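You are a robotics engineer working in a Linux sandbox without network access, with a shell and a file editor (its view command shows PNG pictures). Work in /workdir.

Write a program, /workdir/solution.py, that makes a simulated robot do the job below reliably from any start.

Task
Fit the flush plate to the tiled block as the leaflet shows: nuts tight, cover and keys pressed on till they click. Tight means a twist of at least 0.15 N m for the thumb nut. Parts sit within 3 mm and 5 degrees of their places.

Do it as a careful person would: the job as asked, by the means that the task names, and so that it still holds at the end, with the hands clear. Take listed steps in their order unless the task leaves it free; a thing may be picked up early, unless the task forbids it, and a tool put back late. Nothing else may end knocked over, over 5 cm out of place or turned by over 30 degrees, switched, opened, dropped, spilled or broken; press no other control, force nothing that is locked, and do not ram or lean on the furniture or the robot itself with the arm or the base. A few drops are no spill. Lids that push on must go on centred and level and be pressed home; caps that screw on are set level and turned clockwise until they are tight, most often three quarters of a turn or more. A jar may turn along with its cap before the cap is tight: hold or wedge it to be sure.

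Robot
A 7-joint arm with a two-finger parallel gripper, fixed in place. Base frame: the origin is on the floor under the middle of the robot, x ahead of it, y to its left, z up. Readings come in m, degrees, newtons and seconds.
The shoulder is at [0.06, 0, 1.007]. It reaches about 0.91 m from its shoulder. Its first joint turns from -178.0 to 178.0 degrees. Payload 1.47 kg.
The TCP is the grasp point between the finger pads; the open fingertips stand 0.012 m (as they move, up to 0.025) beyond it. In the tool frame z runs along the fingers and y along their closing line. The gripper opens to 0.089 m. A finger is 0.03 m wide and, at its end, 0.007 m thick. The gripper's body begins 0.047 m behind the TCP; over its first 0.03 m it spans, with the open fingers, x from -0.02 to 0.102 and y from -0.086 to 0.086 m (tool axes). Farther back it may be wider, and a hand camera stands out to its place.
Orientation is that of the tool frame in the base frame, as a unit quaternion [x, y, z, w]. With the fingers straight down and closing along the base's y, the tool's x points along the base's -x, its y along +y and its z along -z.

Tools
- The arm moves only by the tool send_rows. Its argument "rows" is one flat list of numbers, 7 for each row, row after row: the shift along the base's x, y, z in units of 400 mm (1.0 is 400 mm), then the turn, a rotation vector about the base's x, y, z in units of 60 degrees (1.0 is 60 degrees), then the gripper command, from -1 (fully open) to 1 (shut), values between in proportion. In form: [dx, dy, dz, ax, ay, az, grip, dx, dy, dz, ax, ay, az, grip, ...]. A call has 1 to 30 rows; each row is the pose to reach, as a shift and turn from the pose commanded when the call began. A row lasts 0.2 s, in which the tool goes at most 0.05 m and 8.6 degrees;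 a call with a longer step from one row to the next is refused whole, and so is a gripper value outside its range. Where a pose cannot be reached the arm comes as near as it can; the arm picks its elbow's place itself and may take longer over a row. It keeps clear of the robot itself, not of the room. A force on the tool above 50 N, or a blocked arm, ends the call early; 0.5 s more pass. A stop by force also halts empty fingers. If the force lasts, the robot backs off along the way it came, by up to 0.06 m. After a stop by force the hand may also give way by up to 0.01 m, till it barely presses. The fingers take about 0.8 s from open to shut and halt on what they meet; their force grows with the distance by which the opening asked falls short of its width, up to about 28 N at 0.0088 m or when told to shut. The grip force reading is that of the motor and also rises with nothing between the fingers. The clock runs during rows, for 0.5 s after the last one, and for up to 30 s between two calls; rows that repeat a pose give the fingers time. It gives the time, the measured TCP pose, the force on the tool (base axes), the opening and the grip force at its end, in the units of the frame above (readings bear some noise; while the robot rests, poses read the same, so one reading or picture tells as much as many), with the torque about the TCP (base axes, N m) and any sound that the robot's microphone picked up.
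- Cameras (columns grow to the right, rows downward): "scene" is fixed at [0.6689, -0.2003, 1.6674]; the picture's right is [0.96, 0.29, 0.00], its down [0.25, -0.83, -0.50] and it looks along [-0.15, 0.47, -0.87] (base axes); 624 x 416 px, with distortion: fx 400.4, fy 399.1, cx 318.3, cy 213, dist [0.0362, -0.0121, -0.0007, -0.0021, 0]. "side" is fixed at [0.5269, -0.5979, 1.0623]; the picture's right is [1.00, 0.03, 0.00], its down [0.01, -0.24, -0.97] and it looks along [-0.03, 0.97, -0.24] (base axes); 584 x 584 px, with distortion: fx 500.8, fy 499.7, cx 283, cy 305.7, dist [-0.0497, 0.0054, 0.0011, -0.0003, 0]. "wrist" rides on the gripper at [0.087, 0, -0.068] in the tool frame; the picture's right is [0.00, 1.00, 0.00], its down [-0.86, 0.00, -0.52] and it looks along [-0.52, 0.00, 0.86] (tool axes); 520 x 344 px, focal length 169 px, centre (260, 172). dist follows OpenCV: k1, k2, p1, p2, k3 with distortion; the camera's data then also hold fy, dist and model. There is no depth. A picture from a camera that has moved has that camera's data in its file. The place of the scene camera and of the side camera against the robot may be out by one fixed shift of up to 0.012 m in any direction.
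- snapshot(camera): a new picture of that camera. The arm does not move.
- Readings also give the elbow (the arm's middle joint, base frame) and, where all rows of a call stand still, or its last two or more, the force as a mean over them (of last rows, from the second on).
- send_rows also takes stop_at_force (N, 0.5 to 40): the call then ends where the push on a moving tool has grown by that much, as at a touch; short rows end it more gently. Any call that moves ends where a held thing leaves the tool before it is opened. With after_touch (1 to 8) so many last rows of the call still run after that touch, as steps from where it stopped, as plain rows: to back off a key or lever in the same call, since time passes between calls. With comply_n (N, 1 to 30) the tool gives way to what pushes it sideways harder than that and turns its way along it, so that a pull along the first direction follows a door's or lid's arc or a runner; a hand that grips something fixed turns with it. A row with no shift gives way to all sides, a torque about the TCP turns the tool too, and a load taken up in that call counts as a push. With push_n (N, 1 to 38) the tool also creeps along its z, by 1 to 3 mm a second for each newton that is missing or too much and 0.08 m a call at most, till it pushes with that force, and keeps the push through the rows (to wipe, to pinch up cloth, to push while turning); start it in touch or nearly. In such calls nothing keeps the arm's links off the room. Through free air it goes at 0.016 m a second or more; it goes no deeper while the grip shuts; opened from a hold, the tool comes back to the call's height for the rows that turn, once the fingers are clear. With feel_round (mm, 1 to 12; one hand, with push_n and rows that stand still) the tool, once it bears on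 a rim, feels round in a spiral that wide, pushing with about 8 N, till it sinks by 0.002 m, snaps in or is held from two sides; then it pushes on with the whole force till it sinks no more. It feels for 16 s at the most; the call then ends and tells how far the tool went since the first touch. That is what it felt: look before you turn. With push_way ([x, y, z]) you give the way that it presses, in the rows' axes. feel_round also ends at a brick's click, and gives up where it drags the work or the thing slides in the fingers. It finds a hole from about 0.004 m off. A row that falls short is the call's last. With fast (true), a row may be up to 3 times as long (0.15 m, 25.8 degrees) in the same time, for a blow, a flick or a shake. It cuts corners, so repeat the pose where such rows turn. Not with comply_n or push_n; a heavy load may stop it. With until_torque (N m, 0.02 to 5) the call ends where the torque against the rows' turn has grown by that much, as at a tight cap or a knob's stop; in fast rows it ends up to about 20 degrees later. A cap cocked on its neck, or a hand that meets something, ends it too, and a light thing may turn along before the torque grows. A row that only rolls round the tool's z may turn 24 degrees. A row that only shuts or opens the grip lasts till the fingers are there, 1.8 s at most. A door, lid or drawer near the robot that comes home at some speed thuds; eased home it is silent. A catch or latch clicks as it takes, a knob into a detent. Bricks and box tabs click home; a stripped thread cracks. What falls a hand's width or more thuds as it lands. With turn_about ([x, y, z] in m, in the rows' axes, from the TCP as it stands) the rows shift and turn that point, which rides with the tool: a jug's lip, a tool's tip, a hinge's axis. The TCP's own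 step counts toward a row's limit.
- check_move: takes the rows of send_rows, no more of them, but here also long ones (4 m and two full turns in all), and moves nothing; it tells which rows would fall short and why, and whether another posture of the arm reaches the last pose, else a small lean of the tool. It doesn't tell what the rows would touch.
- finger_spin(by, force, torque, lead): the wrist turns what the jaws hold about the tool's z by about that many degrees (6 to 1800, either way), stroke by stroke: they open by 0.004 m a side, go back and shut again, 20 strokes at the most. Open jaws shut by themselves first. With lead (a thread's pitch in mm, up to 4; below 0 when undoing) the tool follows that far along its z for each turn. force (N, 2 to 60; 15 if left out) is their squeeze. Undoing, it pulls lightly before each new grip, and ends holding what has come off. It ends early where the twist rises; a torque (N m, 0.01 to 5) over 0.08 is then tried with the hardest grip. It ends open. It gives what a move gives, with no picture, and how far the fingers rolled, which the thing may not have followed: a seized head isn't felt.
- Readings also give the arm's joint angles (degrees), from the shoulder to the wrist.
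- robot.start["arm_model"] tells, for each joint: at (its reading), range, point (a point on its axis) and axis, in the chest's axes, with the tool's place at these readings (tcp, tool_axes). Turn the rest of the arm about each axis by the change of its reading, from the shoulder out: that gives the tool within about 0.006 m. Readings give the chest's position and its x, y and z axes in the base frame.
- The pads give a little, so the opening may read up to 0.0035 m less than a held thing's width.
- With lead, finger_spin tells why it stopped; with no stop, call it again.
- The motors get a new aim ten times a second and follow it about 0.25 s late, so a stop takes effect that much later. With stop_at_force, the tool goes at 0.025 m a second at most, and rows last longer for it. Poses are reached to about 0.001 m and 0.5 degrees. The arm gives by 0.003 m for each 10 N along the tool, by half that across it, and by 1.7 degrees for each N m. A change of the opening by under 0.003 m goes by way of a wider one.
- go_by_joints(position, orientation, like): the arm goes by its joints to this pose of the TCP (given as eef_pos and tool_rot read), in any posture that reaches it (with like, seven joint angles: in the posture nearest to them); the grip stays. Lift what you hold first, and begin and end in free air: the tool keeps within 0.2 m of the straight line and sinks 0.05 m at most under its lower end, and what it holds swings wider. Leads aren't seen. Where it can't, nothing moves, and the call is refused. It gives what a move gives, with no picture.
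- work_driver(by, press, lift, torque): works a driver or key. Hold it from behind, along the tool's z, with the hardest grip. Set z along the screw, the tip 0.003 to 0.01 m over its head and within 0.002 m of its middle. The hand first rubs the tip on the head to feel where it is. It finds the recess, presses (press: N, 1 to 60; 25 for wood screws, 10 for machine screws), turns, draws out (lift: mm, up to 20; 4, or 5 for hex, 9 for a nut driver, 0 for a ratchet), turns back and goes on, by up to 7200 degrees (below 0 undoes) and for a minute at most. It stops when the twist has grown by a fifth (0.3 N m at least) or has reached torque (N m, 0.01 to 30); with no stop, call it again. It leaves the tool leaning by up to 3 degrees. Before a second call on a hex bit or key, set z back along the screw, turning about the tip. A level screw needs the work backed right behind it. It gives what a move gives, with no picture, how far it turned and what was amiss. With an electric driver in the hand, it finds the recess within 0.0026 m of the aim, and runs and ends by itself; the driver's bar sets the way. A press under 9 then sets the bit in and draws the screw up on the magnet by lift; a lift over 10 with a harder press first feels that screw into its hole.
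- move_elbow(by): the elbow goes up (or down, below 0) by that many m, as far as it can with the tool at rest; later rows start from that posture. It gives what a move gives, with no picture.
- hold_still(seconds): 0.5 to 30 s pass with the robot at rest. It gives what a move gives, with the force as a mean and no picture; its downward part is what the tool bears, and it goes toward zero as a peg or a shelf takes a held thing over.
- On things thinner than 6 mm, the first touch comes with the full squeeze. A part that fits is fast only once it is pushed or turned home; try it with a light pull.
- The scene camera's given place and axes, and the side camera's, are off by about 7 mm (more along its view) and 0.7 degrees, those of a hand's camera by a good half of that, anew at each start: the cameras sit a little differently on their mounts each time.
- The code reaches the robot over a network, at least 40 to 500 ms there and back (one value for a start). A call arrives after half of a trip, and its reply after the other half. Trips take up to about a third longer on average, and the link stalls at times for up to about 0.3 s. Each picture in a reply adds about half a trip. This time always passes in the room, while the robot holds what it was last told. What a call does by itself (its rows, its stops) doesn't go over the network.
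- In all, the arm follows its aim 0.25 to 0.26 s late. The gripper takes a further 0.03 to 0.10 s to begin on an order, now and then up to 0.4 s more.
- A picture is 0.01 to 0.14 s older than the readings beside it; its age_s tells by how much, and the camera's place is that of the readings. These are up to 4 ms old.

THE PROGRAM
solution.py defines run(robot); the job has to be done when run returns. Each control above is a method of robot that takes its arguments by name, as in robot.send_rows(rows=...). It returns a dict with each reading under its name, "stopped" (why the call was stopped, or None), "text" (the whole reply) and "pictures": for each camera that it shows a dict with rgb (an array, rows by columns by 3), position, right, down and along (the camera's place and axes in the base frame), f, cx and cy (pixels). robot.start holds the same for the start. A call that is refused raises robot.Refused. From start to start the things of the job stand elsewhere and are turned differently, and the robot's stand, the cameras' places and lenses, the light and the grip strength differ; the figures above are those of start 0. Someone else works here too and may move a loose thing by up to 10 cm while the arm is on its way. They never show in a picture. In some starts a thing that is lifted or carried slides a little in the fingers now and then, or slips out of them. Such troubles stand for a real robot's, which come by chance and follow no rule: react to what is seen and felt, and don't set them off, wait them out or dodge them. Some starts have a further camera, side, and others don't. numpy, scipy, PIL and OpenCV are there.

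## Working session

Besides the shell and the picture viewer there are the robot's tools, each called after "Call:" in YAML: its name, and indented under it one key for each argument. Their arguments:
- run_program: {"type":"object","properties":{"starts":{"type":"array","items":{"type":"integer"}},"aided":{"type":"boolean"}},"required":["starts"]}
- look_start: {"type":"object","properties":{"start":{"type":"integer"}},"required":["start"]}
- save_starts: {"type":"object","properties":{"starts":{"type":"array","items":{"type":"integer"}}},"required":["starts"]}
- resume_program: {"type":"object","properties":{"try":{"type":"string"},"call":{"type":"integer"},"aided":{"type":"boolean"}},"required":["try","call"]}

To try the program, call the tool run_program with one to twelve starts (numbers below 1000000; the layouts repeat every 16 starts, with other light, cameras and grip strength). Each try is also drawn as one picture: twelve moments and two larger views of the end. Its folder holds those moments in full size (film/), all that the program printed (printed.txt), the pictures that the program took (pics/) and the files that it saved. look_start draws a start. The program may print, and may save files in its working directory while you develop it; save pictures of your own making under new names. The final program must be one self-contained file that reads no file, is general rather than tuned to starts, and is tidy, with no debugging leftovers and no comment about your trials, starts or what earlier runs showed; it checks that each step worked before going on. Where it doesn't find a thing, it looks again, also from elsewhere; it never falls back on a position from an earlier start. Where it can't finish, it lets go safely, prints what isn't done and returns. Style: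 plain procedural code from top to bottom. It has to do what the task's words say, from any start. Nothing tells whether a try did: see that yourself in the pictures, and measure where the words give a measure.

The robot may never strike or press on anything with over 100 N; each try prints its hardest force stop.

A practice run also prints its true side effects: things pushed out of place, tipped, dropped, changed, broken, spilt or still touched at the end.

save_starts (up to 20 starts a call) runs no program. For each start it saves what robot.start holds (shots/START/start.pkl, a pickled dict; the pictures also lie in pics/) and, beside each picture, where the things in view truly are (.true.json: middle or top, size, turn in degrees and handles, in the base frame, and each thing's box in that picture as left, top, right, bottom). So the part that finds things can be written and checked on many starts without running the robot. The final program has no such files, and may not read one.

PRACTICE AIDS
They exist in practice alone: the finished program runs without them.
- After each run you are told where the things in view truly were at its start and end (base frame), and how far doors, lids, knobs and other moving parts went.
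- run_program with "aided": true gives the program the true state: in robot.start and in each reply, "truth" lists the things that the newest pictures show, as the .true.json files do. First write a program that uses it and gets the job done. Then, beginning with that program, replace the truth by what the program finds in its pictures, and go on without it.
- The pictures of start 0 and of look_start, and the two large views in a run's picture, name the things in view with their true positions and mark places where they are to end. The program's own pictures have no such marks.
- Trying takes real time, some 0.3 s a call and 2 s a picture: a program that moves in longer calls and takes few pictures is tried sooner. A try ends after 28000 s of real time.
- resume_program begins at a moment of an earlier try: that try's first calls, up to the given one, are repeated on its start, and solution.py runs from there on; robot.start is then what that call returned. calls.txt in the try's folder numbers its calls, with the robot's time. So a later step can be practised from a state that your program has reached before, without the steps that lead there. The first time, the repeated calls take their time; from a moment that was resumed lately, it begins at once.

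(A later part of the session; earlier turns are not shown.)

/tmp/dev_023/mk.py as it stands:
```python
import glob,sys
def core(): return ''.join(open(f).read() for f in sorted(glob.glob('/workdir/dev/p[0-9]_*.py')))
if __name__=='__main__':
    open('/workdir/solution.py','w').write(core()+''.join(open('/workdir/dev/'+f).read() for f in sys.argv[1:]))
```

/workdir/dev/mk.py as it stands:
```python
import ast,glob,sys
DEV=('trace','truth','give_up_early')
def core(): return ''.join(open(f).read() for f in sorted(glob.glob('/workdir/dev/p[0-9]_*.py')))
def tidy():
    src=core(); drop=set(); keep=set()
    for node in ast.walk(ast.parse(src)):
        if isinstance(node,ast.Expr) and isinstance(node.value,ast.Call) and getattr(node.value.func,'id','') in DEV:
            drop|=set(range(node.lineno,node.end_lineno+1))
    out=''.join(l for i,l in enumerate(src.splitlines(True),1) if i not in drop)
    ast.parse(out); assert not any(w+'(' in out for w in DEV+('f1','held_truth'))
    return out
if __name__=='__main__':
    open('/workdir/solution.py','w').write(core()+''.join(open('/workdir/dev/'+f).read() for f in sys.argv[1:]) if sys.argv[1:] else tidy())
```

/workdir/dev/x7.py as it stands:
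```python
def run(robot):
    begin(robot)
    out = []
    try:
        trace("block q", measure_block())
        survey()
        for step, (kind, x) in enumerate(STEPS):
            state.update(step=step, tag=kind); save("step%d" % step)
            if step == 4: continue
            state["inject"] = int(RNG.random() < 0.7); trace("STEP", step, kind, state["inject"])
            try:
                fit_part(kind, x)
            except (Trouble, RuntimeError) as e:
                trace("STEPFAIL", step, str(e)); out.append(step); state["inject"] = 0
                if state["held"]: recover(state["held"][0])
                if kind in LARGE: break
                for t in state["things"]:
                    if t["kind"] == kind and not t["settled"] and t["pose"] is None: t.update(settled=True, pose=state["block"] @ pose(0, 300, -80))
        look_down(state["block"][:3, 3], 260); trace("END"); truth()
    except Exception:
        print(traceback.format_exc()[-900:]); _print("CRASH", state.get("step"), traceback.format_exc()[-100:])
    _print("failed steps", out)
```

Call:
run_program:
  starts: [100,101,102,103]

```text
start 100: the program ran to its end; ended at 775 s after 316 calls; force stops 0; side effects: none; picture: runs/032_start100/film.png
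truly, at the start (base frame, m): rocker middle [0.266, 0.402, 0.754], turned -46.0 degrees; push rod middle [0.785, -0.089, 0.747], turned 14.0 degrees; rocker middle [0.43, 0.176, 0.748], turned -11.0 degrees; push rod middle [0.696, -0.012, 0.753], turned 38.0 degrees; guide plate middle [0.191, 0.479, 0.754], turned -46.0 degrees; mounting frame middle [0.335, 0.536, 0.753], turned -46.0 degrees; thumb nut middle [0.533, 0.017, 0.745], turned -136.0 degrees; thumb nut middle [0.823, -0.024, 0.745], turned 43.0 degrees; cover plate middle [0.764, 0.127, 0.758], turned -45.0 degrees; large flush key middle [0.503, 0.11, 0.748], turned -56.0 degrees; small flush key middle [0.653, 0.033, 0.754], turned -45.0 degrees; rocker board middle [0.29, 0.493, 0.744], turned -46.0 degrees
truly, at the end (base frame, m): rocker middle [0.553, 0.296, 0.768], turned -45.0 degrees; push rod middle [0.509, 0.327, 0.779], turned 87.0 degrees; rocker middle [0.516, 0.334, 0.768], turned -45.0 degrees; push rod middle [0.545, 0.289, 0.779], turned -160.0 degrees; guide plate middle [0.527, 0.308, 0.789], turned -45.0 degrees; mounting frame middle [0.527, 0.308, 0.793], turned 135.0 degrees; thumb nut middle [0.469, 0.366, 0.795], turned -159.0 degrees; thumb nut middle [0.585, 0.25, 0.795], turned 78.0 degrees; cover plate middle [0.527, 0.308, 0.798], turned -45.0 degrees; large flush key middle [0.506, 0.328, 0.808], turned -46.0 degrees; small flush key middle [0.547, 0.288, 0.808], turned -46.0 degrees; tiled block middle [0.527, 0.308, 0.769], turned -45.0 degrees; key board middle [0.721, 0.085, 0.758], turned -45.0 degrees; flush plate leaflet middle [0.807, 0.453, 0.873], turned -44.0 degrees; rocker board middle [0.29, 0.493, 0.744], turned -46.0 degrees
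truly, parts that move: teal mailer front wall turns from 90 (shut) to 0 (open) degrees: 0 at the start, 0 to 0 on the way, 0 at the end; teal mailer left front ear turns from 90 (shut) to 0 (open) degrees: -0 at the start, -0 to -0 on the way, -0 at the end; teal mailer right front ear turns from 90 (shut) to 0 (open) degrees: -0 at the start, -0 to -0 on the way, -0 at the end
The flush plate is fitted.

start 101: the program ran to its end; ended at 855 s after 328 calls; force stops 0; side effects: none; picture: runs/032_start101/film.png
truly, at the start (base frame, m): rocker middle [0.281, 0.279, 0.748], turned 126.0 degrees; push rod middle [0.739, -0.025, 0.747], turned -106.0 degrees; rocker middle [0.045, 0.454, 0.748], turned 48.0 degrees; push rod middle [0.46, 0.124, 0.753], turned 12.0 degrees; guide plate middle [0.11, 0.535, 0.754], turned -47.0 degrees; mounting frame middle [0.254, 0.589, 0.753], turned -47.0 degrees; thumb nut middle [0.676, -0.133, 0.745], turned -178.0 degrees; thumb nut middle [0.571, -0.022, 0.751], turned -157.0 degrees; cover plate middle [0.654, 0.159, 0.758], turned -46.0 degrees; large flush key middle [0.555, 0.075, 0.754], turned 4.0 degrees; small flush key middle [0.33, 0.221, 0.748], turned 147.0 degrees; rocker board middle [0.209, 0.547, 0.744], turned -47.0 degrees; tiled block middle [0.421, 0.343, 0.769], turned -45.0 degrees
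truly, at the end (base frame, m): rocker middle [0.41, 0.369, 0.768], turned -45.0 degrees; push rod middle [0.402, 0.361, 0.779], turned 45.0 degrees; rocker middle [0.447, 0.331, 0.768], turned -45.0 degrees; push rod middle [0.44, 0.325, 0.779], turned -150.0 degrees; guide plate middle [0.421, 0.343, 0.789], turned -45.0 degrees; mounting frame middle [0.421, 0.344, 0.793], turned 135.0 degrees; thumb nut middle [0.479, 0.285, 0.795], turned -126.0 degrees; thumb nut middle [0.363, 0.401, 0.795], turned -101.0 degrees; cover plate middle [0.421, 0.343, 0.798], turned -45.0 degrees; large flush key middle [0.4, 0.363, 0.808], turned 135.0 degrees; small flush key middle [0.441, 0.323, 0.808], turned 135.0 degrees; tiled block middle [0.421, 0.343, 0.769], turned -45.0 degrees; key board middle [0.611, 0.117, 0.758], turned -46.0 degrees; flush plate leaflet middle [0.639, 0.553, 0.873], turned -52.0 degrees; rocker board middle [0.209, 0.547, 0.744], turned -47.0 degrees
truly, parts that move: teal mailer front wall turns from 90 (shut) to 0 (open) degrees: 0 at the start, 0 to 0 on the way, 0 at the end; teal mailer right front ear turns from 90 (shut) to 0 (open) degrees: -0 at the start, -0 to -0 on the way, -0 at the end; teal mailer left front ear turns from 90 (shut) to 0 (open) degrees: -0 at the start, -0 to -0 on the way, -0 at the end; teal mailer left inner wall turns from 90 (shut) to 0 (open) degrees: 0 at the start, 0 to 0 on the way, 0 at the end; teal mailer left outer wall turns from 90 (shut) to 0 (open) degrees: 0 at the start, 0 to 0 on the way, 0 at the end; teal mailer right inner wall turns from 90 (shut) to 0 (open) degrees: 0 at the start, 0 to 0 on the way, 0 at the end
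The flush plate is fitted.

start 102: the program ran to its end; ended at 773 s after 357 calls; force stops 0; side effects: none; picture: runs/032_start102/film.png
truly, at the start (base frame, m): rocker middle [0.306, 0.364, 0.748], turned 34.0 degrees; push rod middle [0.566, 0.038, 0.747], turned -136.0 degrees; rocker middle [0.306, 0.501, 0.754], turned -31.0 degrees; push rod middle [0.521, 0.141, 0.75], turned -71.0 degrees; guide plate middle [0.18, 0.609, 0.754], turned -50.0 degrees; mounting frame middle [0.327, 0.657, 0.753], turned -50.0 degrees; thumb nut middle [0.681, -0.063, 0.745], turned -129.0 degrees; thumb nut middle [0.813, 0.029, 0.745], turned -172.0 degrees; cover plate middle [0.728, 0.233, 0.758], turned -45.0 degrees; large flush key middle [0.412, 0.271, 0.748], turned 170.0 degrees; small flush key middle [0.617, 0.139, 0.754], turned -45.0 degrees; rocker board middle [0.28, 0.617, 0.744], turned -50.0 degrees
truly, at the end (base frame, m): rocker middle [0.518, 0.403, 0.768], turned -44.0 degrees; push rod middle [0.473, 0.432, 0.779], turned 133.0 degrees; rocker middle [0.48, 0.44, 0.768], turned -45.0 degrees; push rod middle [0.511, 0.396, 0.779], turned -150.0 degrees; guide plate middle [0.492, 0.414, 0.789], turned -45.0 degrees; mounting frame middle [0.492, 0.414, 0.793], turned 135.0 degrees; thumb nut middle [0.549, 0.356, 0.795], turned -89.0 degrees; thumb nut middle [0.433, 0.472, 0.795], turned -120.0 degrees; cover plate middle [0.491, 0.414, 0.798], turned -45.0 degrees; large flush key middle [0.471, 0.434, 0.808], turned 136.0 degrees; small flush key middle [0.511, 0.394, 0.808], turned -45.0 degrees; tiled block middle [0.491, 0.414, 0.769], turned -45.0 degrees; key board middle [0.686, 0.191, 0.758], turned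 -45.0 degrees; flush plate leaflet middle [0.703, 0.626, 0.873], turned -45.0 degrees; rocker board middle [0.28, 0.617, 0.744], turned -50.0 degrees
The flush plate is fitted.

start 103: the program ran to its end; ended at 932 s after 358 calls; force stops 0; side effects: none; picture: runs/032_start103/film.png
truly, at the start (base frame, m): rocker middle [0.235, 0.316, 0.748], turned -123.0 degrees; push rod middle [0.539, 0.003, 0.747], turned 9.0 degrees; rocker middle [0.34, 0.266, 0.748], turned 158.0 degrees; push rod middle [0.627, -0.078, 0.747], turned 45.0 degrees; guide plate middle [0.186, 0.524, 0.754], turned -46.0 degrees; mounting frame middle [0.329, 0.581, 0.753], turned -46.0 degrees; thumb nut middle [0.719, -0.13, 0.745], turned -130.0 degrees; thumb nut middle [0.884, 0.016, 0.745], turned -24.0 degrees; cover plate middle [0.728, 0.163, 0.758], turned -45.0 degrees; large flush key middle [0.592, 0.087, 0.754], turned 137.0 degrees; small flush key middle [0.457, 0.168, 0.748], turned 39.0 degrees; tiled block middle [0.491, 0.343, 0.769], turned -45.0 degrees; rocker board middle [0.285, 0.539, 0.744], turned -46.0 degrees; key board middle [0.686, 0.12, 0.758], turned -45.0 degrees; flush plate leaflet middle [0.695, 0.568, 0.873], turned -43.0 degrees
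truly, at the end (base frame, m): rocker middle [0.518, 0.332, 0.768], turned -45.0 degrees; push rod middle [0.473, 0.361, 0.779], turned 60.0 degrees; rocker middle [0.481, 0.368, 0.768], turned -45.0 degrees; push rod middle [0.51, 0.324, 0.779], turned 172.0 degrees; guide plate middle [0.491, 0.342, 0.789], turned -45.0 degrees; mounting frame middle [0.491, 0.343, 0.793], turned 135.0 degrees; thumb nut middle [0.549, 0.285, 0.795], turned -133.0 degrees; thumb nut middle [0.433, 0.401, 0.795], turned 15.0 degrees; cover plate middle [0.491, 0.343, 0.798], turned -45.0 degrees; large flush key middle [0.471, 0.363, 0.808], turned 135.0 degrees; small flush key middle [0.511, 0.323, 0.808], turned -45.0 degrees; tiled block middle [0.491, 0.343, 0.769], turned -45.0 degrees; key board middle [0.686, 0.12, 0.758], turned -45.0 degrees; flush plate leaflet middle [0.695, 0.568, 0.873], turned -43.0 degrees; rocker board middle [0.286, 0.539, 0.744], turned -46.0 degrees
The flush plate is fitted.
```

View /workdir/runs/032_start103/film.png

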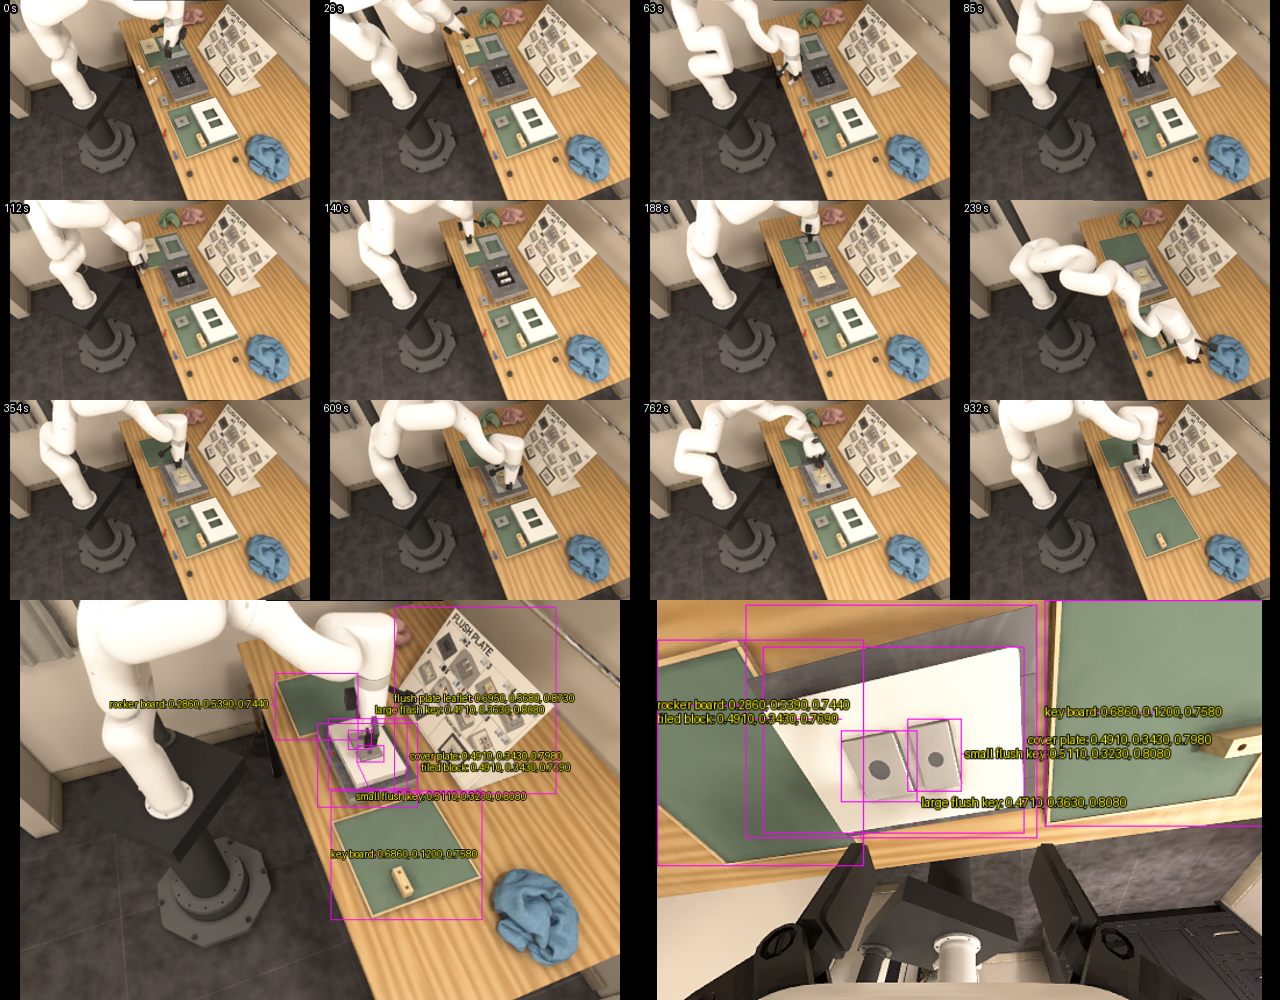

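```bash
cd /workdir/dev; cp /workdir/solution.py /workdir/dev/fallback_032.py; cat dv.py t38.py crop.py an.py tq.sh; ls /workdir/runs/032_start103 /workdir/runs/031_start81
```

```text
import mk,pickle,json,time,glob,sys
exec(mk.core())
np.set_printoptions(precision=2,suppress=True,linewidth=200)
def shots(run):
    out=[]
    for name in sorted(glob.glob(f'/workdir/runs/{run}/shots*.pkl')):
      with open(name,'rb') as f:
        while True:
            try: out.append(pickle.load(f))
            except EOFError: break
    return out
def up(im,k): return cv2.resize(im,None,fx=k,fy=k,interpolation=cv2.INTER_CUBIC)
def bgr(v): return np.ascontiguousarray(np.clip(v['rgb'],0,255).astype(np.uint8)[:,:,::-1])
def grid(ims,n):
    h=max(i.shape[0] for i in ims); w=max(i.shape[1] for i in ims)
    ims=[cv2.copyMakeBorder(i,0,h-i.shape[0],0,w-i.shape[1],cv2.BORDER_CONSTANT) for i in ims]
    while len(ims)%n: ims.append(np.zeros_like(ims[0]))
    return np.vstack([np.hstack(ims[i:i+n]) for i in range(0,len(ims),n)])
def V(s,st=None):
    state.update(st or s['st']); return make_view(s['pic'],s['w'])
def f1(v): return np.round(np.asarray(v, float), 1).tolist()
def rel(T,B=None):
    L = inv(state["block"] if B is None else B) @ T
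    return f1(L[:3, 3]), f1(Rotation.from_matrix(L[:3, :3]).as_euler("ZYX", degrees=True))
NAMES={'rocker':'rocker','push rod':'rod','guide plate':'guide plate','mounting frame':'frame','thumb nut':'nut','cover plate':'cover','large flush key':'large key','small flush key':'small key','rocker board':'board','key board':'board'}
def truths(S):
    T={}
    for s in S:
        for t in s['truth'] or []:
            if t['name'] in NAMES: T[t['name'],tuple(t['centre'])]=t
    return list(T.values())
def tpose(t):
    c=np.array(t['centre'])*1000
    if t['name']=='push rod': return pose(*c,t['yaw'],0,-(t['tilt']-90))@pose(0,-14,0)
    k=NAMES[t['name']]; foot=t['foot_top_z'][0]*1000
    z={'guide plate':foot+4.7,'frame':foot+4,'board':749}.get(k,t['foot_top_z'][1]*1000)
    return pose(c[0],c[1],z,t['yaw'])
def draw(im,v,T,E,k=1,col=(0,0,255)):
    for p in project(v,apply(T,E[:,:3])): cv2.circle(im,tuple(((p+.5)*k).round().astype(int).tolist()),1 if k>1 else 0,col,-1)
VERB=[False]
def trace(*a):
    if VERB[0]: print('   ',*[rel(x) if isinstance(x,np.ndarray) and x.shape==(4,4) else round(float(x),2) if isinstance(x,(float,np.floating)) else x for x in a])
    return []
def truth(*a): pass
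def held_truth(*a): return ()
# t38.py run:name:tiltmin:tiltmax ... : crops of a thing in such a tilt, the nearest views
from dv import *
ims=[]
for a in sys.argv[1:]:
    run,name,lo,hi,k=a.split(':'); c=[]
    for s in shots(run):
        for t in s['truth'] or []:
            if name in t['name'] and int(lo)<=t['tilt']<=int(hi) and t['centre'][2]>.7:
                v=V(s); P=1000*np.array(t['centre']); px=project(v,P[None])[0]; d=np.linalg.norm(v['camera'][:3,3]-P)
                if visible(v,px[None,None])[0,0]: c.append((d,s['n'],px,v,t))
    c.sort(key=lambda x:x[0]); last=-99
    for d,n,px,v,t in c:
        if d-last<25: continue
        last=d; R=(24 if 'nut' in name else 60)*169/d; z=100/R; M=np.array([[z,0,100-z*px[0]],[0,z,100-z*px[1]]]); im=cv2.warpAffine(bgr(v),M,(200,200),flags=cv2.INTER_CUBIC)
        cv2.putText(im,'%s #%d t%d d%d'%(run[-2:],n,t['tilt'],d),(2,14),0,.5,(0,255,255),1); ims.append(im); k=int(k)-1
        if k==0: break
cv2.imwrite('/tmp/a.png',grid(ims,6))
# crop.py run:n[:kind] ... : zoomed crops round the thing at work, plain and tinted, with its model
from dv import *
ims=[]; cache={}
for a in sys.argv[1:]:
    run,n,*k=a.split(':'); S=cache.setdefault(run,None) or shots(run); cache[run]=S
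    s=min(S,key=lambda s:abs(s['n']-int(n))); v=V(s); kind=k[0].replace('_',' ') if k else s['tag']
    t=[t for t in state['things'] if t['kind']==kind and t['pose'] is not None]; t=([x for x in t if not x['settled']] or t)[0]; T=t['pose']
    c=project(v,apply(T,[(0,10 if 'rod' in kind else 0,0)]))[0]; R=45 if kind not in LARGE else 140; z=270/(2*R)
    M=np.array([[z,0,135-z*c[0]],[0,z,135-z*c[1]]]); col=[]
    for w in [v]+([tinted(v,kind)] if kind in TINTS else []):
        im=cv2.warpAffine(bgr(dict(rgb=w['rgb']*(1 if w is v else 3.6))),M,(270,270),flags=cv2.INTER_CUBIC)
        if w is not v or kind not in TINTS:
            for p in project(v,apply(T,(silhouette(v,T,ROD,1) if 'rod' in kind else OUTLINES[kind])[:,:3])): cv2.circle(im,tuple((M@np.r_[p,1]).round().astype(int).tolist()),0,(0,255,255),-1)
        col.append(im)
    cv2.putText(col[0],'%s %d'%(run[-2:],s['n']),(3,16),0,.6,(0,255,255),1); ims.append(np.vstack(col))
cv2.imwrite('/tmp/a.png',grid(ims,min(len(ims),6)))
# one line a step: troubles and where the thing truly was after each
import sys,re,glob
for d in sorted(glob.glob('/workdir/runs/%s*'%sys.argv[1])):
    L=open(d+'/trace.txt').read().split('\n'); out=[]; cur=None
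    for i,l in enumerate(L):
        m=re.match(r'#(\d+) \d+s STEP (\d+) (\D+) (\d)',l)
        if m: cur=[ '%s #%s %s:'%(d[-2:],m.group(1),m.group(3))]; out.append(cur)
        if cur is None: continue
        m=re.match(r'#(\d+) \d+s TROUBLE (.*?) \|',l)
        if m:
            t=m.group(2); t=re.sub(r'the arm did not get where it was sent \(|the (red rod|blue rod|rocker|nut|guide plate|frame|cover|large key|small key) ?|INJECTED | at row|; the commanded.*','',t)
            cur.append('#%s %s;'%(m.group(1),t[:38]))
        m=re.match(r'#(\d+) \d+s fallen (.*?) \|',l)
        if m: cur.append('F' if m.group(2)!='None' else 'f')
        if ' STEPFAIL ' in l: cur.append('**FAIL**')
        if 'BY ROWS' in l: cur.append('ROWS')
    for c in out:
        if len(c)>1 and (len(sys.argv)<3 or len(c)>2): print(*c)
#!/bin/bash
# tq.sh run pattern n : compact trace, without tool readings
sed -n "/$2/,\$p" /workdir/runs/$1/trace.txt | grep -v "${5:-fallen?\|upright?}" | head -${3:-20} | sed 's/ | tcp.*\] w / w/; s/\.0\([],]\)/\1/g; s/, /,/g; s/the arm did not get where it was sent//; s/ [0-9]*s / /; s/ z \[.*//' | cut -c1-${4:-170}
/workdir/runs/031_start81:
calls.txt
film
film.png
log.txt
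pics
printed.txt
shots00.pkl
shots01.pkl
shots02.pkl
solution.py
state_step0_22.pkl
state_step10_434.pkl
state_step1_73.pkl
state_step2_136.pkl
state_step3_181.pkl
state_step4_224.pkl
state_step5_224.pkl
state_step6_273.pkl
state_step7_315.pkl
state_step8_363.pkl
state_step9_406.pkl
trace.txt

/workdir/runs/032_start103:
calls.txt
film
film.png
pics
printed.txt
solution.py
```

```bash
cd /workdir/dev; ./tq.sh 031_start81 "STEP 1 " 40 200
```

```text
#73 STEP 1 rocker 1 w88.6  
#75 locate rocker [-201.6,-170.6,-30.1] [-88.9,0,-0] 2 0.99 w88.6  
#77 refit rocker [-201.3,-170.8,-30.6] [-88.9,0.9,0.1] 0.99 w27.5  
   truth rocker [-201.4,-170.8,-36.8] yaw -89.2 tilt 0
#77 plan True 16.13 16 6 [1.1,10,-0] [-0,-12,-3.4] [26,10.5,-10] [-0,0,0] w27.5  
#80 down [-217.6,-171.2,-9.4] [1.1,-10,180] w27.5  
#82 hold q 0.76 shift [0.2,-0.2,0.4] turn [0,-0.3,-0.1] TRUE [0.2,0.2,-1.9] tilt 0 w15.9  
#85 TROUBLE  (INJECTED drop at row 11 of 15) w0.1 INJECTED drop at row 11 of 15 
   truth rocker [-201.4,-170.8,-36.8] yaw -89.2 tilt 0
   truth rocker [-25.9,10.7,-16.8] yaw 0.8 tilt 0
#89 locate rocker [-16.1,-27.1,-10.1] [-84.6,0,0] 2 0.12 w89.2  
#91 locate rocker [-16.9,-26.4,-10.2] [-84.6,0,0] 3 0.93 w89.2  
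#93 refit rocker [-18.4,-28,-15.3] [-84.7,-0.2,-0.1] 0.84 w65.0  
   truth rocker [-18,-28.3,-22.8] yaw -85.2 tilt 0
#93 plan False 34.44 60 2.5 [90,0,-0] [0.4,-0,-7] [-197,-90.6,-22.2] [-30,0,0] w65.0  
#97 down [-18.4,-28.5,-1.5] [90,0,180] w65.0 stopped in row 2: the force on the tool  
#97 TROUBLE the fingers met something beside the rocker w65.0 stopped in row 2: the force on the tool  
   truth rocker [-18,-28.3,-22.8] yaw -85.2 tilt 0
   truth rocker [-25.9,10.7,-16.8] yaw -0.2 tilt 0
#104 locate rocker [-18,-28,-15.3] [-84.6,0,-0] 3 0.91 w88.8  
#106 refit rocker [-18,-28,-15.5] [-84.6,0.1,0.1] 0.93 w64.8  
   truth rocker [-18,-28.3,-22.8] yaw -85.2 tilt 0
#106 plan False 36.34 60 2.5 [90,0,-0] [-8.6,0.8,-7] [-197,-90.6,-22.2] [-30,0,0] w64.8  
#111 down [-18,-19.4,-1.7] [90,0,180] w64.6 stopped in row 2: the force on the tool  
#111 TROUBLE the fingers met something beside the rocker w64.6 stopped in row 2: the force on the tool  
   truth rocker [-18,-28.3,-22.8] yaw -85.2 tilt 0
   truth rocker [-25.9,10.7,-16.8] yaw -0.2 tilt 0
#116 block again [0.3,-0.4,0] [-0.1,0,0] 0.93 w88.9  
#118 locate rocker [-17.8,-28.3,-15.4] [-84.6,0,-0] 3 0.91 w88.9  
#120 refit rocker [-18,-28.3,-15.3] [-84.6,0.3,0.1] 0.94 w64.8  
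   truth rocker [-18,-28.3,-22.8] yaw -85.2 tilt 0
#120 plan False 40.5 60 2.5 [90,0,-0] [-17.6,1.3,-6.9] [-197,-90.6,-22.2] [-30,0,0] w64.8  
#124 down [-18.3,-10.6,-1.4] [90,0,180] w64.8 stopped in row 2: the force on the tool  
#124 TROUBLE the fingers met something beside the rocker w64.8 stopped in row 2: the force on the tool  
   truth rocker [-18,-28.3,-22.8] yaw -85.2 tilt 0
   truth rocker [-25.9,10.7,-16.8] yaw -0.2 tilt 0
#129 locate rocker [-18,-28.2,-15.3] [-84.5,0,-0] 3 0.91 w88.9  
#131 refit rocker [-18.1,-28.4,-16.1] [-84.5,1.1,-0.2] 0.94 w63.9  
   truth rocker [-18,-28.3,-22.8] yaw -85.2 tilt 0
#131 plan False 41.97 59 2.5 [95.5,36,-0] [-14.5,0,1.1] [-197,-90.6,-22.2] [15,0,0] w63.9  
```

```bash
cd /workdir/dev; python3 mk.py dbg.py x7.py
```

```text
(no output)
```

Call:
run_program:
  starts: [104,105,106,107,108,109,110,111,112,113]
  aided: true

```text
start 104: the program ran to its end; ended at 1172 s after 507 calls; force stops 0; side effects: none; picture: runs/033_start104/film.png
truly, at the start (base frame, m): rocker middle [0.373, 0.231, 0.748], turned 99.0 degrees; push rod middle [0.608, -0.001, 0.747], turned 66.0 degrees; rocker middle [0.401, 0.39, 0.754], turned 170.0 degrees; push rod middle [0.442, -0.248, 0.753], turned 151.0 degrees; guide plate middle [0.41, 0.522, 0.754], turned -89.0 degrees; mounting frame middle [0.554, 0.465, 0.753], turned -89.0 degrees; thumb nut middle [0.582, -0.353, 0.745], turned -10.0 degrees; thumb nut middle [0.451, -0.378, 0.745], turned 65.0 degrees; cover plate middle [0.575, -0.151, 0.758], turned -90.0 degrees; large flush key middle [0.384, 0.155, 0.748], turned 170.0 degrees; small flush key middle [0.39, 0.038, 0.748], turned -164.0 degrees; key board middle [0.515, -0.151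, 0.758], turned -90.0 degrees; tiled block middle [0.54, 0.145, 0.769], turned -90.0 degrees
truly, at the end (base frame, m): rocker middle [0.551, 0.171, 0.768], turned -90.0 degrees; rocker middle [0.398, 0.261, 0.748], turned 4.0 degrees; push rod middle [0.437, -0.256, 0.753], turned 149.0 degrees; guide plate middle [0.541, 0.144, 0.789], turned -90.0 degrees; mounting frame middle [0.541, 0.144, 0.793], turned -90.0 degrees; thumb nut middle [0.54, 0.063, 0.795], turned 36.0 degrees; thumb nut middle [0.451, -0.378, 0.745], turned 65.0 degrees; cover plate middle [0.54, 0.145, 0.798], turned -90.0 degrees; large flush key middle [0.54, 0.174, 0.808], turned -90.0 degrees; small flush key middle [0.54, 0.117, 0.808], turned -90.0 degrees; tiled block middle [0.54, 0.145, 0.769], turned -90.0 degrees; flush plate leaflet middle [0.84, 0.145, 0.873], turned -90.0 degrees; key board middle [0.512, -0.161, 0.758], turned -92.0 degrees; rocker board middle [0.492, 0.465, 0.744], turned -89.0 degrees; teal mailer front wall middle [0.617, 0.185, 0.483], turned to 0.0 degrees (shut 90.0, open 0.0); teal mailer right front ear middle [0.618, 0.063, 0.483], turned to -0.0 degrees (shut 90.0, open 0.0)
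truly, parts that move: teal mailer front wall turns from 90 (shut) to 0 (open) degrees: 0 at the start, 0 to 0 on the way, 0 at the end; teal mailer right front ear turns from 90 (shut) to 0 (open) degrees: -0 at the start, -0 to -0 on the way, -0 at the end
failed steps [1, 7]

start 105: the program ran to its end; ended at 819 s after 383 calls; force stops 0; side effects: none; picture: runs/033_start105/film.png
truly, at the start (base frame, m): rocker middle [0.156, 0.488, 0.748], turned -132.0 degrees; push rod middle [0.704, 0.063, 0.753], turned 59.0 degrees; rocker middle [0.392, 0.294, 0.748], turned 117.0 degrees; push rod middle [0.586, 0.104, 0.756], turned -14.0 degrees; guide plate middle [0.195, 0.574, 0.754], turned -45.0 degrees; mounting frame middle [0.337, 0.634, 0.753], turned -45.0 degrees; thumb nut middle [0.59, 0.054, 0.745], turned 105.0 degrees; thumb nut middle [0.613, 0.009, 0.745], turned -176.0 degrees; cover plate middle [0.764, 0.198, 0.758], turned -45.0 degrees; large flush key middle [0.461, 0.221, 0.748], turned 97.0 degrees; small flush key middle [0.769, -0.07, 0.748], turned 56.0 degrees; rocker board middle [0.293, 0.59, 0.744], turned -45.0 degrees
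truly, at the end (base frame, m): rocker middle [0.553, 0.367, 0.768], turned -45.0 degrees; push rod middle [0.509, 0.395, 0.779], turned -88.0 degrees; rocker middle [0.516, 0.404, 0.768], turned -45.0 degrees; push rod middle [0.546, 0.359, 0.779], turned 60.0 degrees; guide plate middle [0.527, 0.378, 0.789], turned -45.0 degrees; mounting frame middle [0.527, 0.378, 0.793], turned 135.0 degrees; thumb nut middle [0.585, 0.32, 0.795], turned 99.0 degrees; thumb nut middle [0.613, 0.009, 0.745], turned -176.0 degrees; cover plate middle [0.527, 0.378, 0.798], turned -45.0 degrees; large flush key middle [0.506, 0.399, 0.808], turned 135.0 degrees; small flush key middle [0.547, 0.359, 0.808], turned -45.0 degrees; tiled block middle [0.527, 0.378, 0.769], turned -45.0 degrees; key board middle [0.721, 0.156, 0.758], turned -45.0 degrees; rocker board middle [0.293, 0.59, 0.744], turned -45.0 degrees; flush plate leaflet middle [0.683, 0.65, 0.873], turned -57.0 degrees
failed steps []

start 106: the program ran to its end; ended at 1130 s after 605 calls; force stops 0; side effects: rod red on the floor; rod blue on the floor; picture: runs/033_start106/film.png
truly, at the start (base frame, m): rocker middle [0.28, 0.252, 0.748], turned -3.0 degrees; push rod middle [0.688, -0.13, 0.747], turned 124.0 degrees; rocker middle [0.087, 0.393, 0.748], turned -144.0 degrees; push rod middle [0.552, -0.015, 0.753], turned 121.0 degrees; guide plate middle [0.153, 0.489, 0.754], turned -46.0 degrees; mounting frame middle [0.296, 0.546, 0.753], turned -46.0 degrees; thumb nut middle [0.64, -0.16, 0.745], turned 69.0 degrees; thumb nut middle [0.612, -0.046, 0.751], turned -9.0 degrees; cover plate middle [0.693, 0.127, 0.758], turned -45.0 degrees; large flush key middle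 [0.528, 0.087, 0.754], turned -45.0 degrees; small flush key middle [0.806, -0.112, 0.748], turned 21.0 degrees; key board middle [0.651, 0.085, 0.758], turned -45.0 degrees
truly, at the end (base frame, m): rocker middle [0.445, 0.334, 0.768], turned -45.0 degrees; push rod middle [0.833, -0.365, 0.007], turned -131.0 degrees; rocker middle [0.482, 0.297, 0.768], turned -45.0 degrees; push rod middle [0.173, -0.126, 0.007], turned 169.0 degrees; guide plate middle [0.456, 0.308, 0.789], turned -45.0 degrees; mounting frame middle [0.456, 0.308, 0.793], turned 135.0 degrees; thumb nut middle [0.64, -0.16, 0.745], turned 69.0 degrees; thumb nut middle [0.514, 0.25, 0.795], turned -34.0 degrees; cover plate middle [0.456, 0.308, 0.798], turned -45.0 degrees; large flush key middle [0.436, 0.328, 0.808], turned -45.0 degrees; small flush key middle [0.476, 0.288, 0.808], turned -45.0 degrees; tiled block middle [0.456, 0.308, 0.769], turned -45.0 degrees; rocker board middle [0.251, 0.503, 0.744], turned -46.0 degrees; flush plate leaflet middle [0.668, 0.52, 0.873], turned -45.0 degrees; key board middle [0.651, 0.085, 0.758], turned -45.0 degrees
failed steps [6, 7]

start 107: the program ran to its end; ended at 860 s after 449 calls; force stops 0; side effects: none; picture: runs/033_start107/film.png
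truly, at the start (base frame, m): rocker middle [0.188, 0.334, 0.748], turned -134.0 degrees; push rod middle [0.522, -0.042, 0.747], turned 112.0 degrees; rocker middle [0.291, 0.241, 0.748], turned -100.0 degrees; push rod middle [0.625, 0.321, 0.756], turned -29.0 degrees; guide plate middle [0.105, 0.531, 0.754], turned -47.0 degrees; mounting frame middle [0.25, 0.585, 0.753], turned -47.0 degrees; thumb nut middle [0.727, -0.026, 0.745], turned -131.0 degrees; thumb nut middle [0.661, -0.149, 0.745], turned -133.0 degrees; cover plate middle [0.658, 0.163, 0.758], turned -45.0 degrees; large flush key middle [0.718, -0.11, 0.748], turned 148.0 degrees; small flush key middle [0.393, 0.169, 0.748], turned 41.0 degrees; tiled block middle [0.421, 0.343, 0.769], turned -45.0 degrees; key board middle [0.615, 0.12, 0.758], turned -45.0 degrees
truly, at the end (base frame, m): rocker middle [0.446, 0.332, 0.768], turned -45.0 degrees; push rod middle [0.402, 0.361, 0.779], turned 42.0 degrees; rocker middle [0.411, 0.369, 0.768], turned -45.0 degrees; push rod middle [0.439, 0.324, 0.779], turned -151.0 degrees; guide plate middle [0.421, 0.342, 0.789], turned -45.0 degrees; mounting frame middle [0.421, 0.344, 0.793], turned 135.0 degrees; thumb nut middle [0.55, 0.219, 0.757], turned -133.0 degrees; thumb nut middle [0.479, 0.285, 0.795], turned -142.0 degrees; cover plate middle [0.421, 0.343, 0.798], turned -45.0 degrees; large flush key middle [0.4, 0.364, 0.808], turned -45.0 degrees; small flush key middle [0.44, 0.323, 0.808], turned -45.0 degrees; tiled block middle [0.421, 0.343, 0.769], turned -45.0 degrees; rocker board middle [0.204, 0.543, 0.744], turned -47.0 degrees; flush plate leaflet middle [0.628, 0.559, 0.873], turned -42.0 degrees; key board middle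 [0.615, 0.12, 0.758], turned -45.0 degrees
failed steps []

start 108: the program ran to its end; ended at 1308 s after 559 calls; force stops 0; side effects: none; picture: runs/033_start108/film.png
truly, at the start (base frame, m): rocker middle [0.263, 0.318, 0.748], turned 170.0 degrees; push rod middle [0.783, 0.067, 0.747], turned 92.0 degrees; rocker middle [0.076, 0.478, 0.748], turned 33.0 degrees; push rod middle [0.751, 0.023, 0.747], turned 89.0 degrees; guide plate middle [0.156, 0.56, 0.754], turned -44.0 degrees; mounting frame middle [0.297, 0.621, 0.753], turned -44.0 degrees; thumb nut middle [0.719, 0.013, 0.745], turned -77.0 degrees; thumb nut middle [0.414, 0.139, 0.745], turned -120.0 degrees; cover plate middle [0.693, 0.198, 0.758], turned -45.0 degrees; large flush key middle [0.382, 0.225, 0.748], turned 169.0 degrees; small flush key middle [0.532, 0.032, 0.748], turned 36.0 degrees; tiled block middle [0.456, 0.378, 0.769], turned -45.0 degrees; key board middle [0.651, 0.156, 0.758], turned -45.0 degrees
truly, at the end (base frame, m): rocker middle [0.411, 0.376, 0.765], turned -133.0 degrees; push rod middle [0.437, 0.396, 0.779], turned -35.0 degrees; rocker middle [0.482, 0.368, 0.768], turned -46.0 degrees; push rod middle [0.475, 0.36, 0.779], turned -153.0 degrees; guide plate middle [0.456, 0.378, 0.789], turned -45.0 degrees; mounting frame middle [0.455, 0.378, 0.793], turned 135.0 degrees; thumb nut middle [0.514, 0.32, 0.795], turned -76.0 degrees; thumb nut middle [0.406, 0.273, 0.745], turned 70.0 degrees; cover plate middle [0.456, 0.378, 0.798], turned -45.0 degrees; large flush key middle [0.435, 0.399, 0.808], turned 135.0 degrees; small flush key middle [0.476, 0.358, 0.808], turned -45.0 degrees; tiled block middle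 [0.456, 0.378, 0.769], turned -45.0 degrees; rocker board middle [0.254, 0.577, 0.744], turned -44.0 degrees; key board middle [0.646, 0.155, 0.758], turned -46.0 degrees; flush plate leaflet middle [0.598, 0.661, 0.873], turned -50.0 degrees; teal mailer front wall middle [0.482, 0.461, 0.483], turned to 0.0 degrees (shut 90.0, open 0.0)
truly, parts that move: teal mailer front wall turns from 90 (shut) to 0 (open) degrees: 0 at the start, 0 to 0 on the way, 0 at the end
failed steps []

start 109: the program ran to its end; ended at 1290 s after 548 calls; force stops 0; side effects: none; picture: runs/033_start109/film.png
truly, at the start (base frame, m): rocker middle [0.333, 0.458, 0.754], turned 74.0 degrees; push rod middle [0.694, 0.323, 0.752], turned -128.0 degrees; rocker middle [0.168, 0.464, 0.748], turned 61.0 degrees; push rod middle [0.564, 0.22, 0.747], turned 130.0 degrees; guide plate middle [0.217, 0.565, 0.754], turned -42.0 degrees; mounting frame middle [0.357, 0.632, 0.753], turned -42.0 degrees; thumb nut middle [0.737, -0.063, 0.745], turned 134.0 degrees; thumb nut middle [0.887, 0.069, 0.745], turned -102.0 degrees; cover plate middle [0.764, 0.198, 0.758], turned -45.0 degrees; large flush key middle [0.36, 0.334, 0.748], turned 147.0 degrees; small flush key middle [0.653, 0.104, 0.754], turned -45.0 degrees
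truly, at the end (base frame, m): rocker middle [0.416, 0.44, 0.795], turned -167.0 degrees; push rod middle [0.694, 0.323, 0.752], turned -128.0 degrees; rocker middle [0.553, 0.368, 0.768], turned -45.0 degrees; push rod middle [0.564, 0.22, 0.747], turned 130.0 degrees; guide plate middle [0.527, 0.378, 0.789], turned -45.0 degrees; mounting frame middle [0.488, 0.44, 0.805], turned -152.0 degrees; thumb nut middle [0.737, -0.063, 0.745], turned 134.0 degrees; thumb nut middle [0.887, 0.069, 0.745], turned -102.0 degrees; cover plate middle [0.764, 0.198, 0.758], turned -45.0 degrees; large flush key middle [0.36, 0.334, 0.748], turned 147.0 degrees; small flush key middle [0.653, 0.104, 0.754], turned -45.0 degrees; tiled block middle [0.527, 0.378, 0.769], turned -45.0 degrees; rocker board middle [0.315, 0.586, 0.744], turned -42.0 degrees; flush plate leaflet middle [0.742, 0.588, 0.873], turned -51.0 degrees; key board middle [0.721, 0.156, 0.758], turned -45.0 degrees
failed steps [0, 3]

start 110: the program ran to its end; ended at 1183 s after 664 calls; force stops 0; side effects: none; picture: runs/033_start110/film.png
truly, at the start (base frame, m): rocker middle [0.328, -0.185, 0.748], turned -158.0 degrees; push rod middle [0.305, -0.585, 0.747], turned -143.0 degrees; rocker middle [0.346, 0.045, 0.754], turned 73.0 degrees; push rod middle [0.427, -0.52, 0.753], turned 151.0 degrees; guide plate middle [0.355, 0.15, 0.754], turned -85.0 degrees; mounting frame middle [0.502, 0.104, 0.753], turned -85.0 degrees; thumb nut middle [0.363, -0.649, 0.745], turned 113.0 degrees; thumb nut middle [0.518, -0.693, 0.745], turned -49.0 degrees; cover plate middle [0.53, -0.5, 0.758], turned -90.0 degrees; large flush key middle [0.385, -0.412, 0.754],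 turned -90.0 degrees; small flush key middle [0.315, -0.275, 0.748], turned 94.0 degrees; tiled block middle [0.49, -0.205, 0.769], turned -90.0 degrees; flush plate leaflet middle [0.79, -0.228, 0.873], turned -83.0 degrees; rocker board middle [0.44, 0.099, 0.744], turned -85.0 degrees
truly, at the end (base frame, m): rocker middle [0.501, -0.179, 0.768], turned -90.0 degrees; push rod middle [0.489, -0.179, 0.779], turned 64.0 degrees; rocker middle [0.5, -0.231, 0.768], turned -90.0 degrees; push rod middle [0.489, -0.231, 0.779], turned -167.0 degrees; guide plate middle [0.489, -0.205, 0.789], turned -90.0 degrees; mounting frame middle [0.489, -0.205, 0.793], turned 90.0 degrees; thumb nut middle [0.468, -0.222, 0.797], turned 161.0 degrees; thumb nut middle [0.518, -0.693, 0.745], turned -49.0 degrees; cover plate middle [0.49, -0.205, 0.798], turned -90.0 degrees; large flush key middle [0.49, -0.176, 0.808], turned -90.0 degrees; small flush key middle [0.33, -0.196, 0.758], turned 178.0 degrees; tiled block middle [0.49, -0.205, 0.769], turned -90.0 degrees; rocker board middle [0.44, 0.099, 0.744], turned -85.0 degrees; flush plate leaflet middle [0.79, -0.228, 0.873], turned -83.0 degrees; key board middle [0.47, -0.5, 0.758], turned -90.0 degrees; teal mailer front wall middle [0.567, -0.165, 0.483], turned to 0.0 degrees (shut 90.0, open 0.0)
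truly, parts that move: teal mailer front wall turns from 90 (shut) to 0 (open) degrees: 0 at the start, 0 to 0 on the way, 0 at the end; teal mailer left front ear turns from 90 (shut) to 0 (open) degrees: -0 at the start, -0 to -0 on the way, -0 at the end; teal mailer right front ear turns from 90 (shut) to 0 (open) degrees: -0 at the start, -0 to -0 on the way, -0 at the end
failed steps [5, 10]

start 111: the program ran to its end; ended at 2156 s after 615 calls; force stops 2, the hardest at 50 N; side effects: none; picture: runs/033_start111/film.png
truly, at the start (base frame, m): rocker middle [0.288, 0.229, 0.748], turned 157.0 degrees; push rod middle [0.561, 0.102, 0.753], turned -83.0 degrees; rocker middle [0.187, 0.377, 0.754], turned -177.0 degrees; push rod middle [0.45, 0.013, 0.747], turned -103.0 degrees; guide plate middle [0.108, 0.479, 0.754], turned -41.0 degrees; mounting frame middle [0.246, 0.549, 0.753], turned -41.0 degrees; thumb nut middle [0.513, 0.11, 0.751], turned 71.0 degrees; thumb nut middle [0.554, -0.069, 0.745], turned 15.0 degrees; cover plate middle [0.702, 0.133, 0.758], turned -46.0 degrees; large flush key middle [0.821, -0.035, 0.748], turned -65.0 degrees; small flush key middle [0.735, -0.145, 0.748], turned -48.0 degrees; rocker board middle [0.205, 0.502, 0.744], turned -41.0 degrees; tiled block middle [0.456, 0.308, 0.769], turned -45.0 degrees
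truly, at the end (base frame, m): rocker middle [0.445, 0.333, 0.768], turned -45.0 degrees; push rod middle [0.438, 0.326, 0.779], turned 58.0 degrees; rocker middle [0.481, 0.297, 0.768], turned -45.0 degrees; push rod middle [0.475, 0.289, 0.779], turned -14.0 degrees; guide plate middle [0.456, 0.308, 0.789], turned -45.0 degrees; mounting frame middle [0.456, 0.309, 0.793], turned 135.0 degrees; thumb nut middle [0.514, 0.249, 0.795], turned -143.0 degrees; thumb nut middle [0.554, -0.069, 0.745], turned 15.0 degrees; cover plate middle [0.456, 0.308, 0.798], turned -45.0 degrees; large flush key middle [0.436, 0.328, 0.808], turned -45.0 degrees; small flush key middle [0.588, 0.139, 0.754], turned 118.0 degrees; tiled block middle [0.456, 0.308, 0.769], turned -45.0 degrees; flush plate leaflet middle [0.705, 0.482, 0.873], turned -44.0 degrees; key board middle [0.659, 0.091, 0.758], turned -46.0 degrees; rocker board middle [0.205, 0.502, 0.744], turned -41.0 degrees
failed steps [5, 10]

start 112: the program ran to its end; ended at 852 s after 456 calls; force stops 0; side effects: none; picture: runs/033_start112/film.png
truly, at the start (base frame, m): rocker middle [0.312, 0.517, 0.754], turned -143.0 degrees; push rod middle [0.778, 0.007, 0.747], turned -49.0 degrees; rocker middle [0.314, 0.367, 0.748], turned -150.0 degrees; push rod middle [0.7, -0.053, 0.747], turned -172.0 degrees; guide plate middle [0.177, 0.606, 0.754], turned -48.0 degrees; mounting frame middle [0.322, 0.659, 0.753], turned -48.0 degrees; thumb nut middle [0.839, 0.133, 0.745], turned -125.0 degrees; thumb nut middle [0.478, 0.161, 0.745], turned -78.0 degrees; cover plate middle [0.728, 0.233, 0.758], turned -45.0 degrees; large flush key middle [0.413, 0.263, 0.748],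 turned -126.0 degrees; small flush key middle [0.664, 0.067, 0.754], turned 81.0 degrees; rocker board middle [0.276, 0.618, 0.744], turned -48.0 degrees; tiled block middle [0.491, 0.414, 0.769], turned -45.0 degrees
truly, at the end (base frame, m): rocker middle [0.517, 0.403, 0.768], turned -45.0 degrees; push rod middle [0.473, 0.432, 0.779], turned 30.0 degrees; rocker middle [0.48, 0.439, 0.768], turned -45.0 degrees; push rod middle [0.51, 0.395, 0.779], turned -122.0 degrees; guide plate middle [0.492, 0.413, 0.789], turned -45.0 degrees; mounting frame middle [0.491, 0.413, 0.793], turned 135.0 degrees; thumb nut middle [0.839, 0.133, 0.745], turned -125.0 degrees; thumb nut middle [0.549, 0.356, 0.795], turned -88.0 degrees; cover plate middle [0.491, 0.414, 0.798], turned -45.0 degrees; large flush key middle [0.419, 0.259, 0.748], turned 34.0 degrees; small flush key middle [0.511, 0.394, 0.808], turned -45.0 degrees; tiled block middle [0.491, 0.414, 0.769], turned -45.0 degrees; rocker board middle [0.276, 0.618, 0.744], turned -48.0 degrees; key board middle [0.686, 0.191, 0.758], turned -45.0 degrees; flush plate leaflet middle [0.676, 0.655, 0.873], turned -48.0 degrees; teal mailer front wall middle [0.518, 0.497, 0.483], turned to 0.0 degrees (shut 90.0, open 0.0)
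truly, parts that move: teal mailer front wall turns from 90 (shut) to 0 (open) degrees: 0 at the start, 0 to 0 on the way, 0 at the end; teal mailer right front ear turns from 90 (shut) to 0 (open) degrees: -0 at the start, -0 to -0 on the way, -0 at the end; teal mailer left front ear turns from 90 (shut) to 0 (open) degrees: -0 at the start, -0 to -0 on the way, -0 at the end; teal mailer left inner wall turns from 90 (shut) to 0 (open) degrees: 0 at the start, 0 to 0 on the way, 0 at the end
failed steps [9]

start 113: the program ran to its end; ended at 1111 s after 516 calls; force stops 0; side effects: none; picture: runs/033_start113/film.png
truly, at the start (base frame, m): rocker middle [0.319, 0.096, 0.748], turned -179.0 degrees; push rod middle [0.381, -0.4, 0.753], turned -8.0 degrees; rocker middle [0.349, -0.029, 0.748], turned -7.0 degrees; push rod middle [0.297, -0.569, 0.747], turned -79.0 degrees; guide plate middle [0.393, 0.24, 0.754], turned -88.0 degrees; mounting frame middle [0.538, 0.187, 0.753], turned -88.0 degrees; thumb nut middle [0.297, -0.365, 0.745], turned 27.0 degrees; thumb nut middle [0.377, -0.359, 0.751], turned 20.0 degrees; cover plate middle [0.53, -0.4, 0.758], turned -90.0 degrees; large flush key middle [0.334, -0.196, 0.748], turned -35.0 degrees; small flush key middle [0.546, -0.594, 0.748], turned -113.0 degrees; tiled block middle [0.49, -0.105, 0.769], turned -90.0 degrees; rocker board middle [0.476, 0.185, 0.744], turned -88.0 degrees
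truly, at the end (base frame, m): rocker middle [0.306, 0.085, 0.752], turned -107.0 degrees; push rod middle [0.49, -0.078, 0.779], turned -16.0 degrees; rocker middle [0.501, -0.078, 0.768], turned -90.0 degrees; push rod middle [0.489, -0.13, 0.779], turned 166.0 degrees; guide plate middle [0.49, -0.104, 0.789], turned -90.0 degrees; mounting frame middle [0.49, -0.105, 0.793], turned 90.0 degrees; thumb nut middle [0.297, -0.365, 0.745], turned 27.0 degrees; thumb nut middle [0.49, -0.187, 0.795], turned 24.0 degrees; cover plate middle [0.49, -0.105, 0.798], turned -90.0 degrees; large flush key middle [0.49, -0.076, 0.808], turned -90.0 degrees; small flush key middle [0.49, -0.133, 0.808], turned -90.0 degrees; tiled block middle [0.49, -0.105, 0.769], turned -90.0 degrees; rocker board middle [0.476, 0.185, 0.744], turned -88.0 degrees; flush plate leaflet middle [0.79, -0.159, 0.873], turned -95.0 degrees; key board middle [0.47, -0.4, 0.758], turned -90.0 degrees; teal mailer front wall middle [0.567, -0.065, 0.483], turned to 0.0 degrees (shut 90.0, open 0.0)
truly, parts that move: teal mailer front wall turns from 90 (shut) to 0 (open) degrees: 0 at the start, 0 to 0 on the way, 0 at the end; teal mailer right front ear turns from 90 (shut) to 0 (open) degrees: -0 at the start, -0 to -0 on the way, -0 at the end; teal mailer left front ear turns from 90 (shut) to 0 (open) degrees: -0 at the start, -0 to -0 on the way, -0 at the end
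failed steps [1]
```

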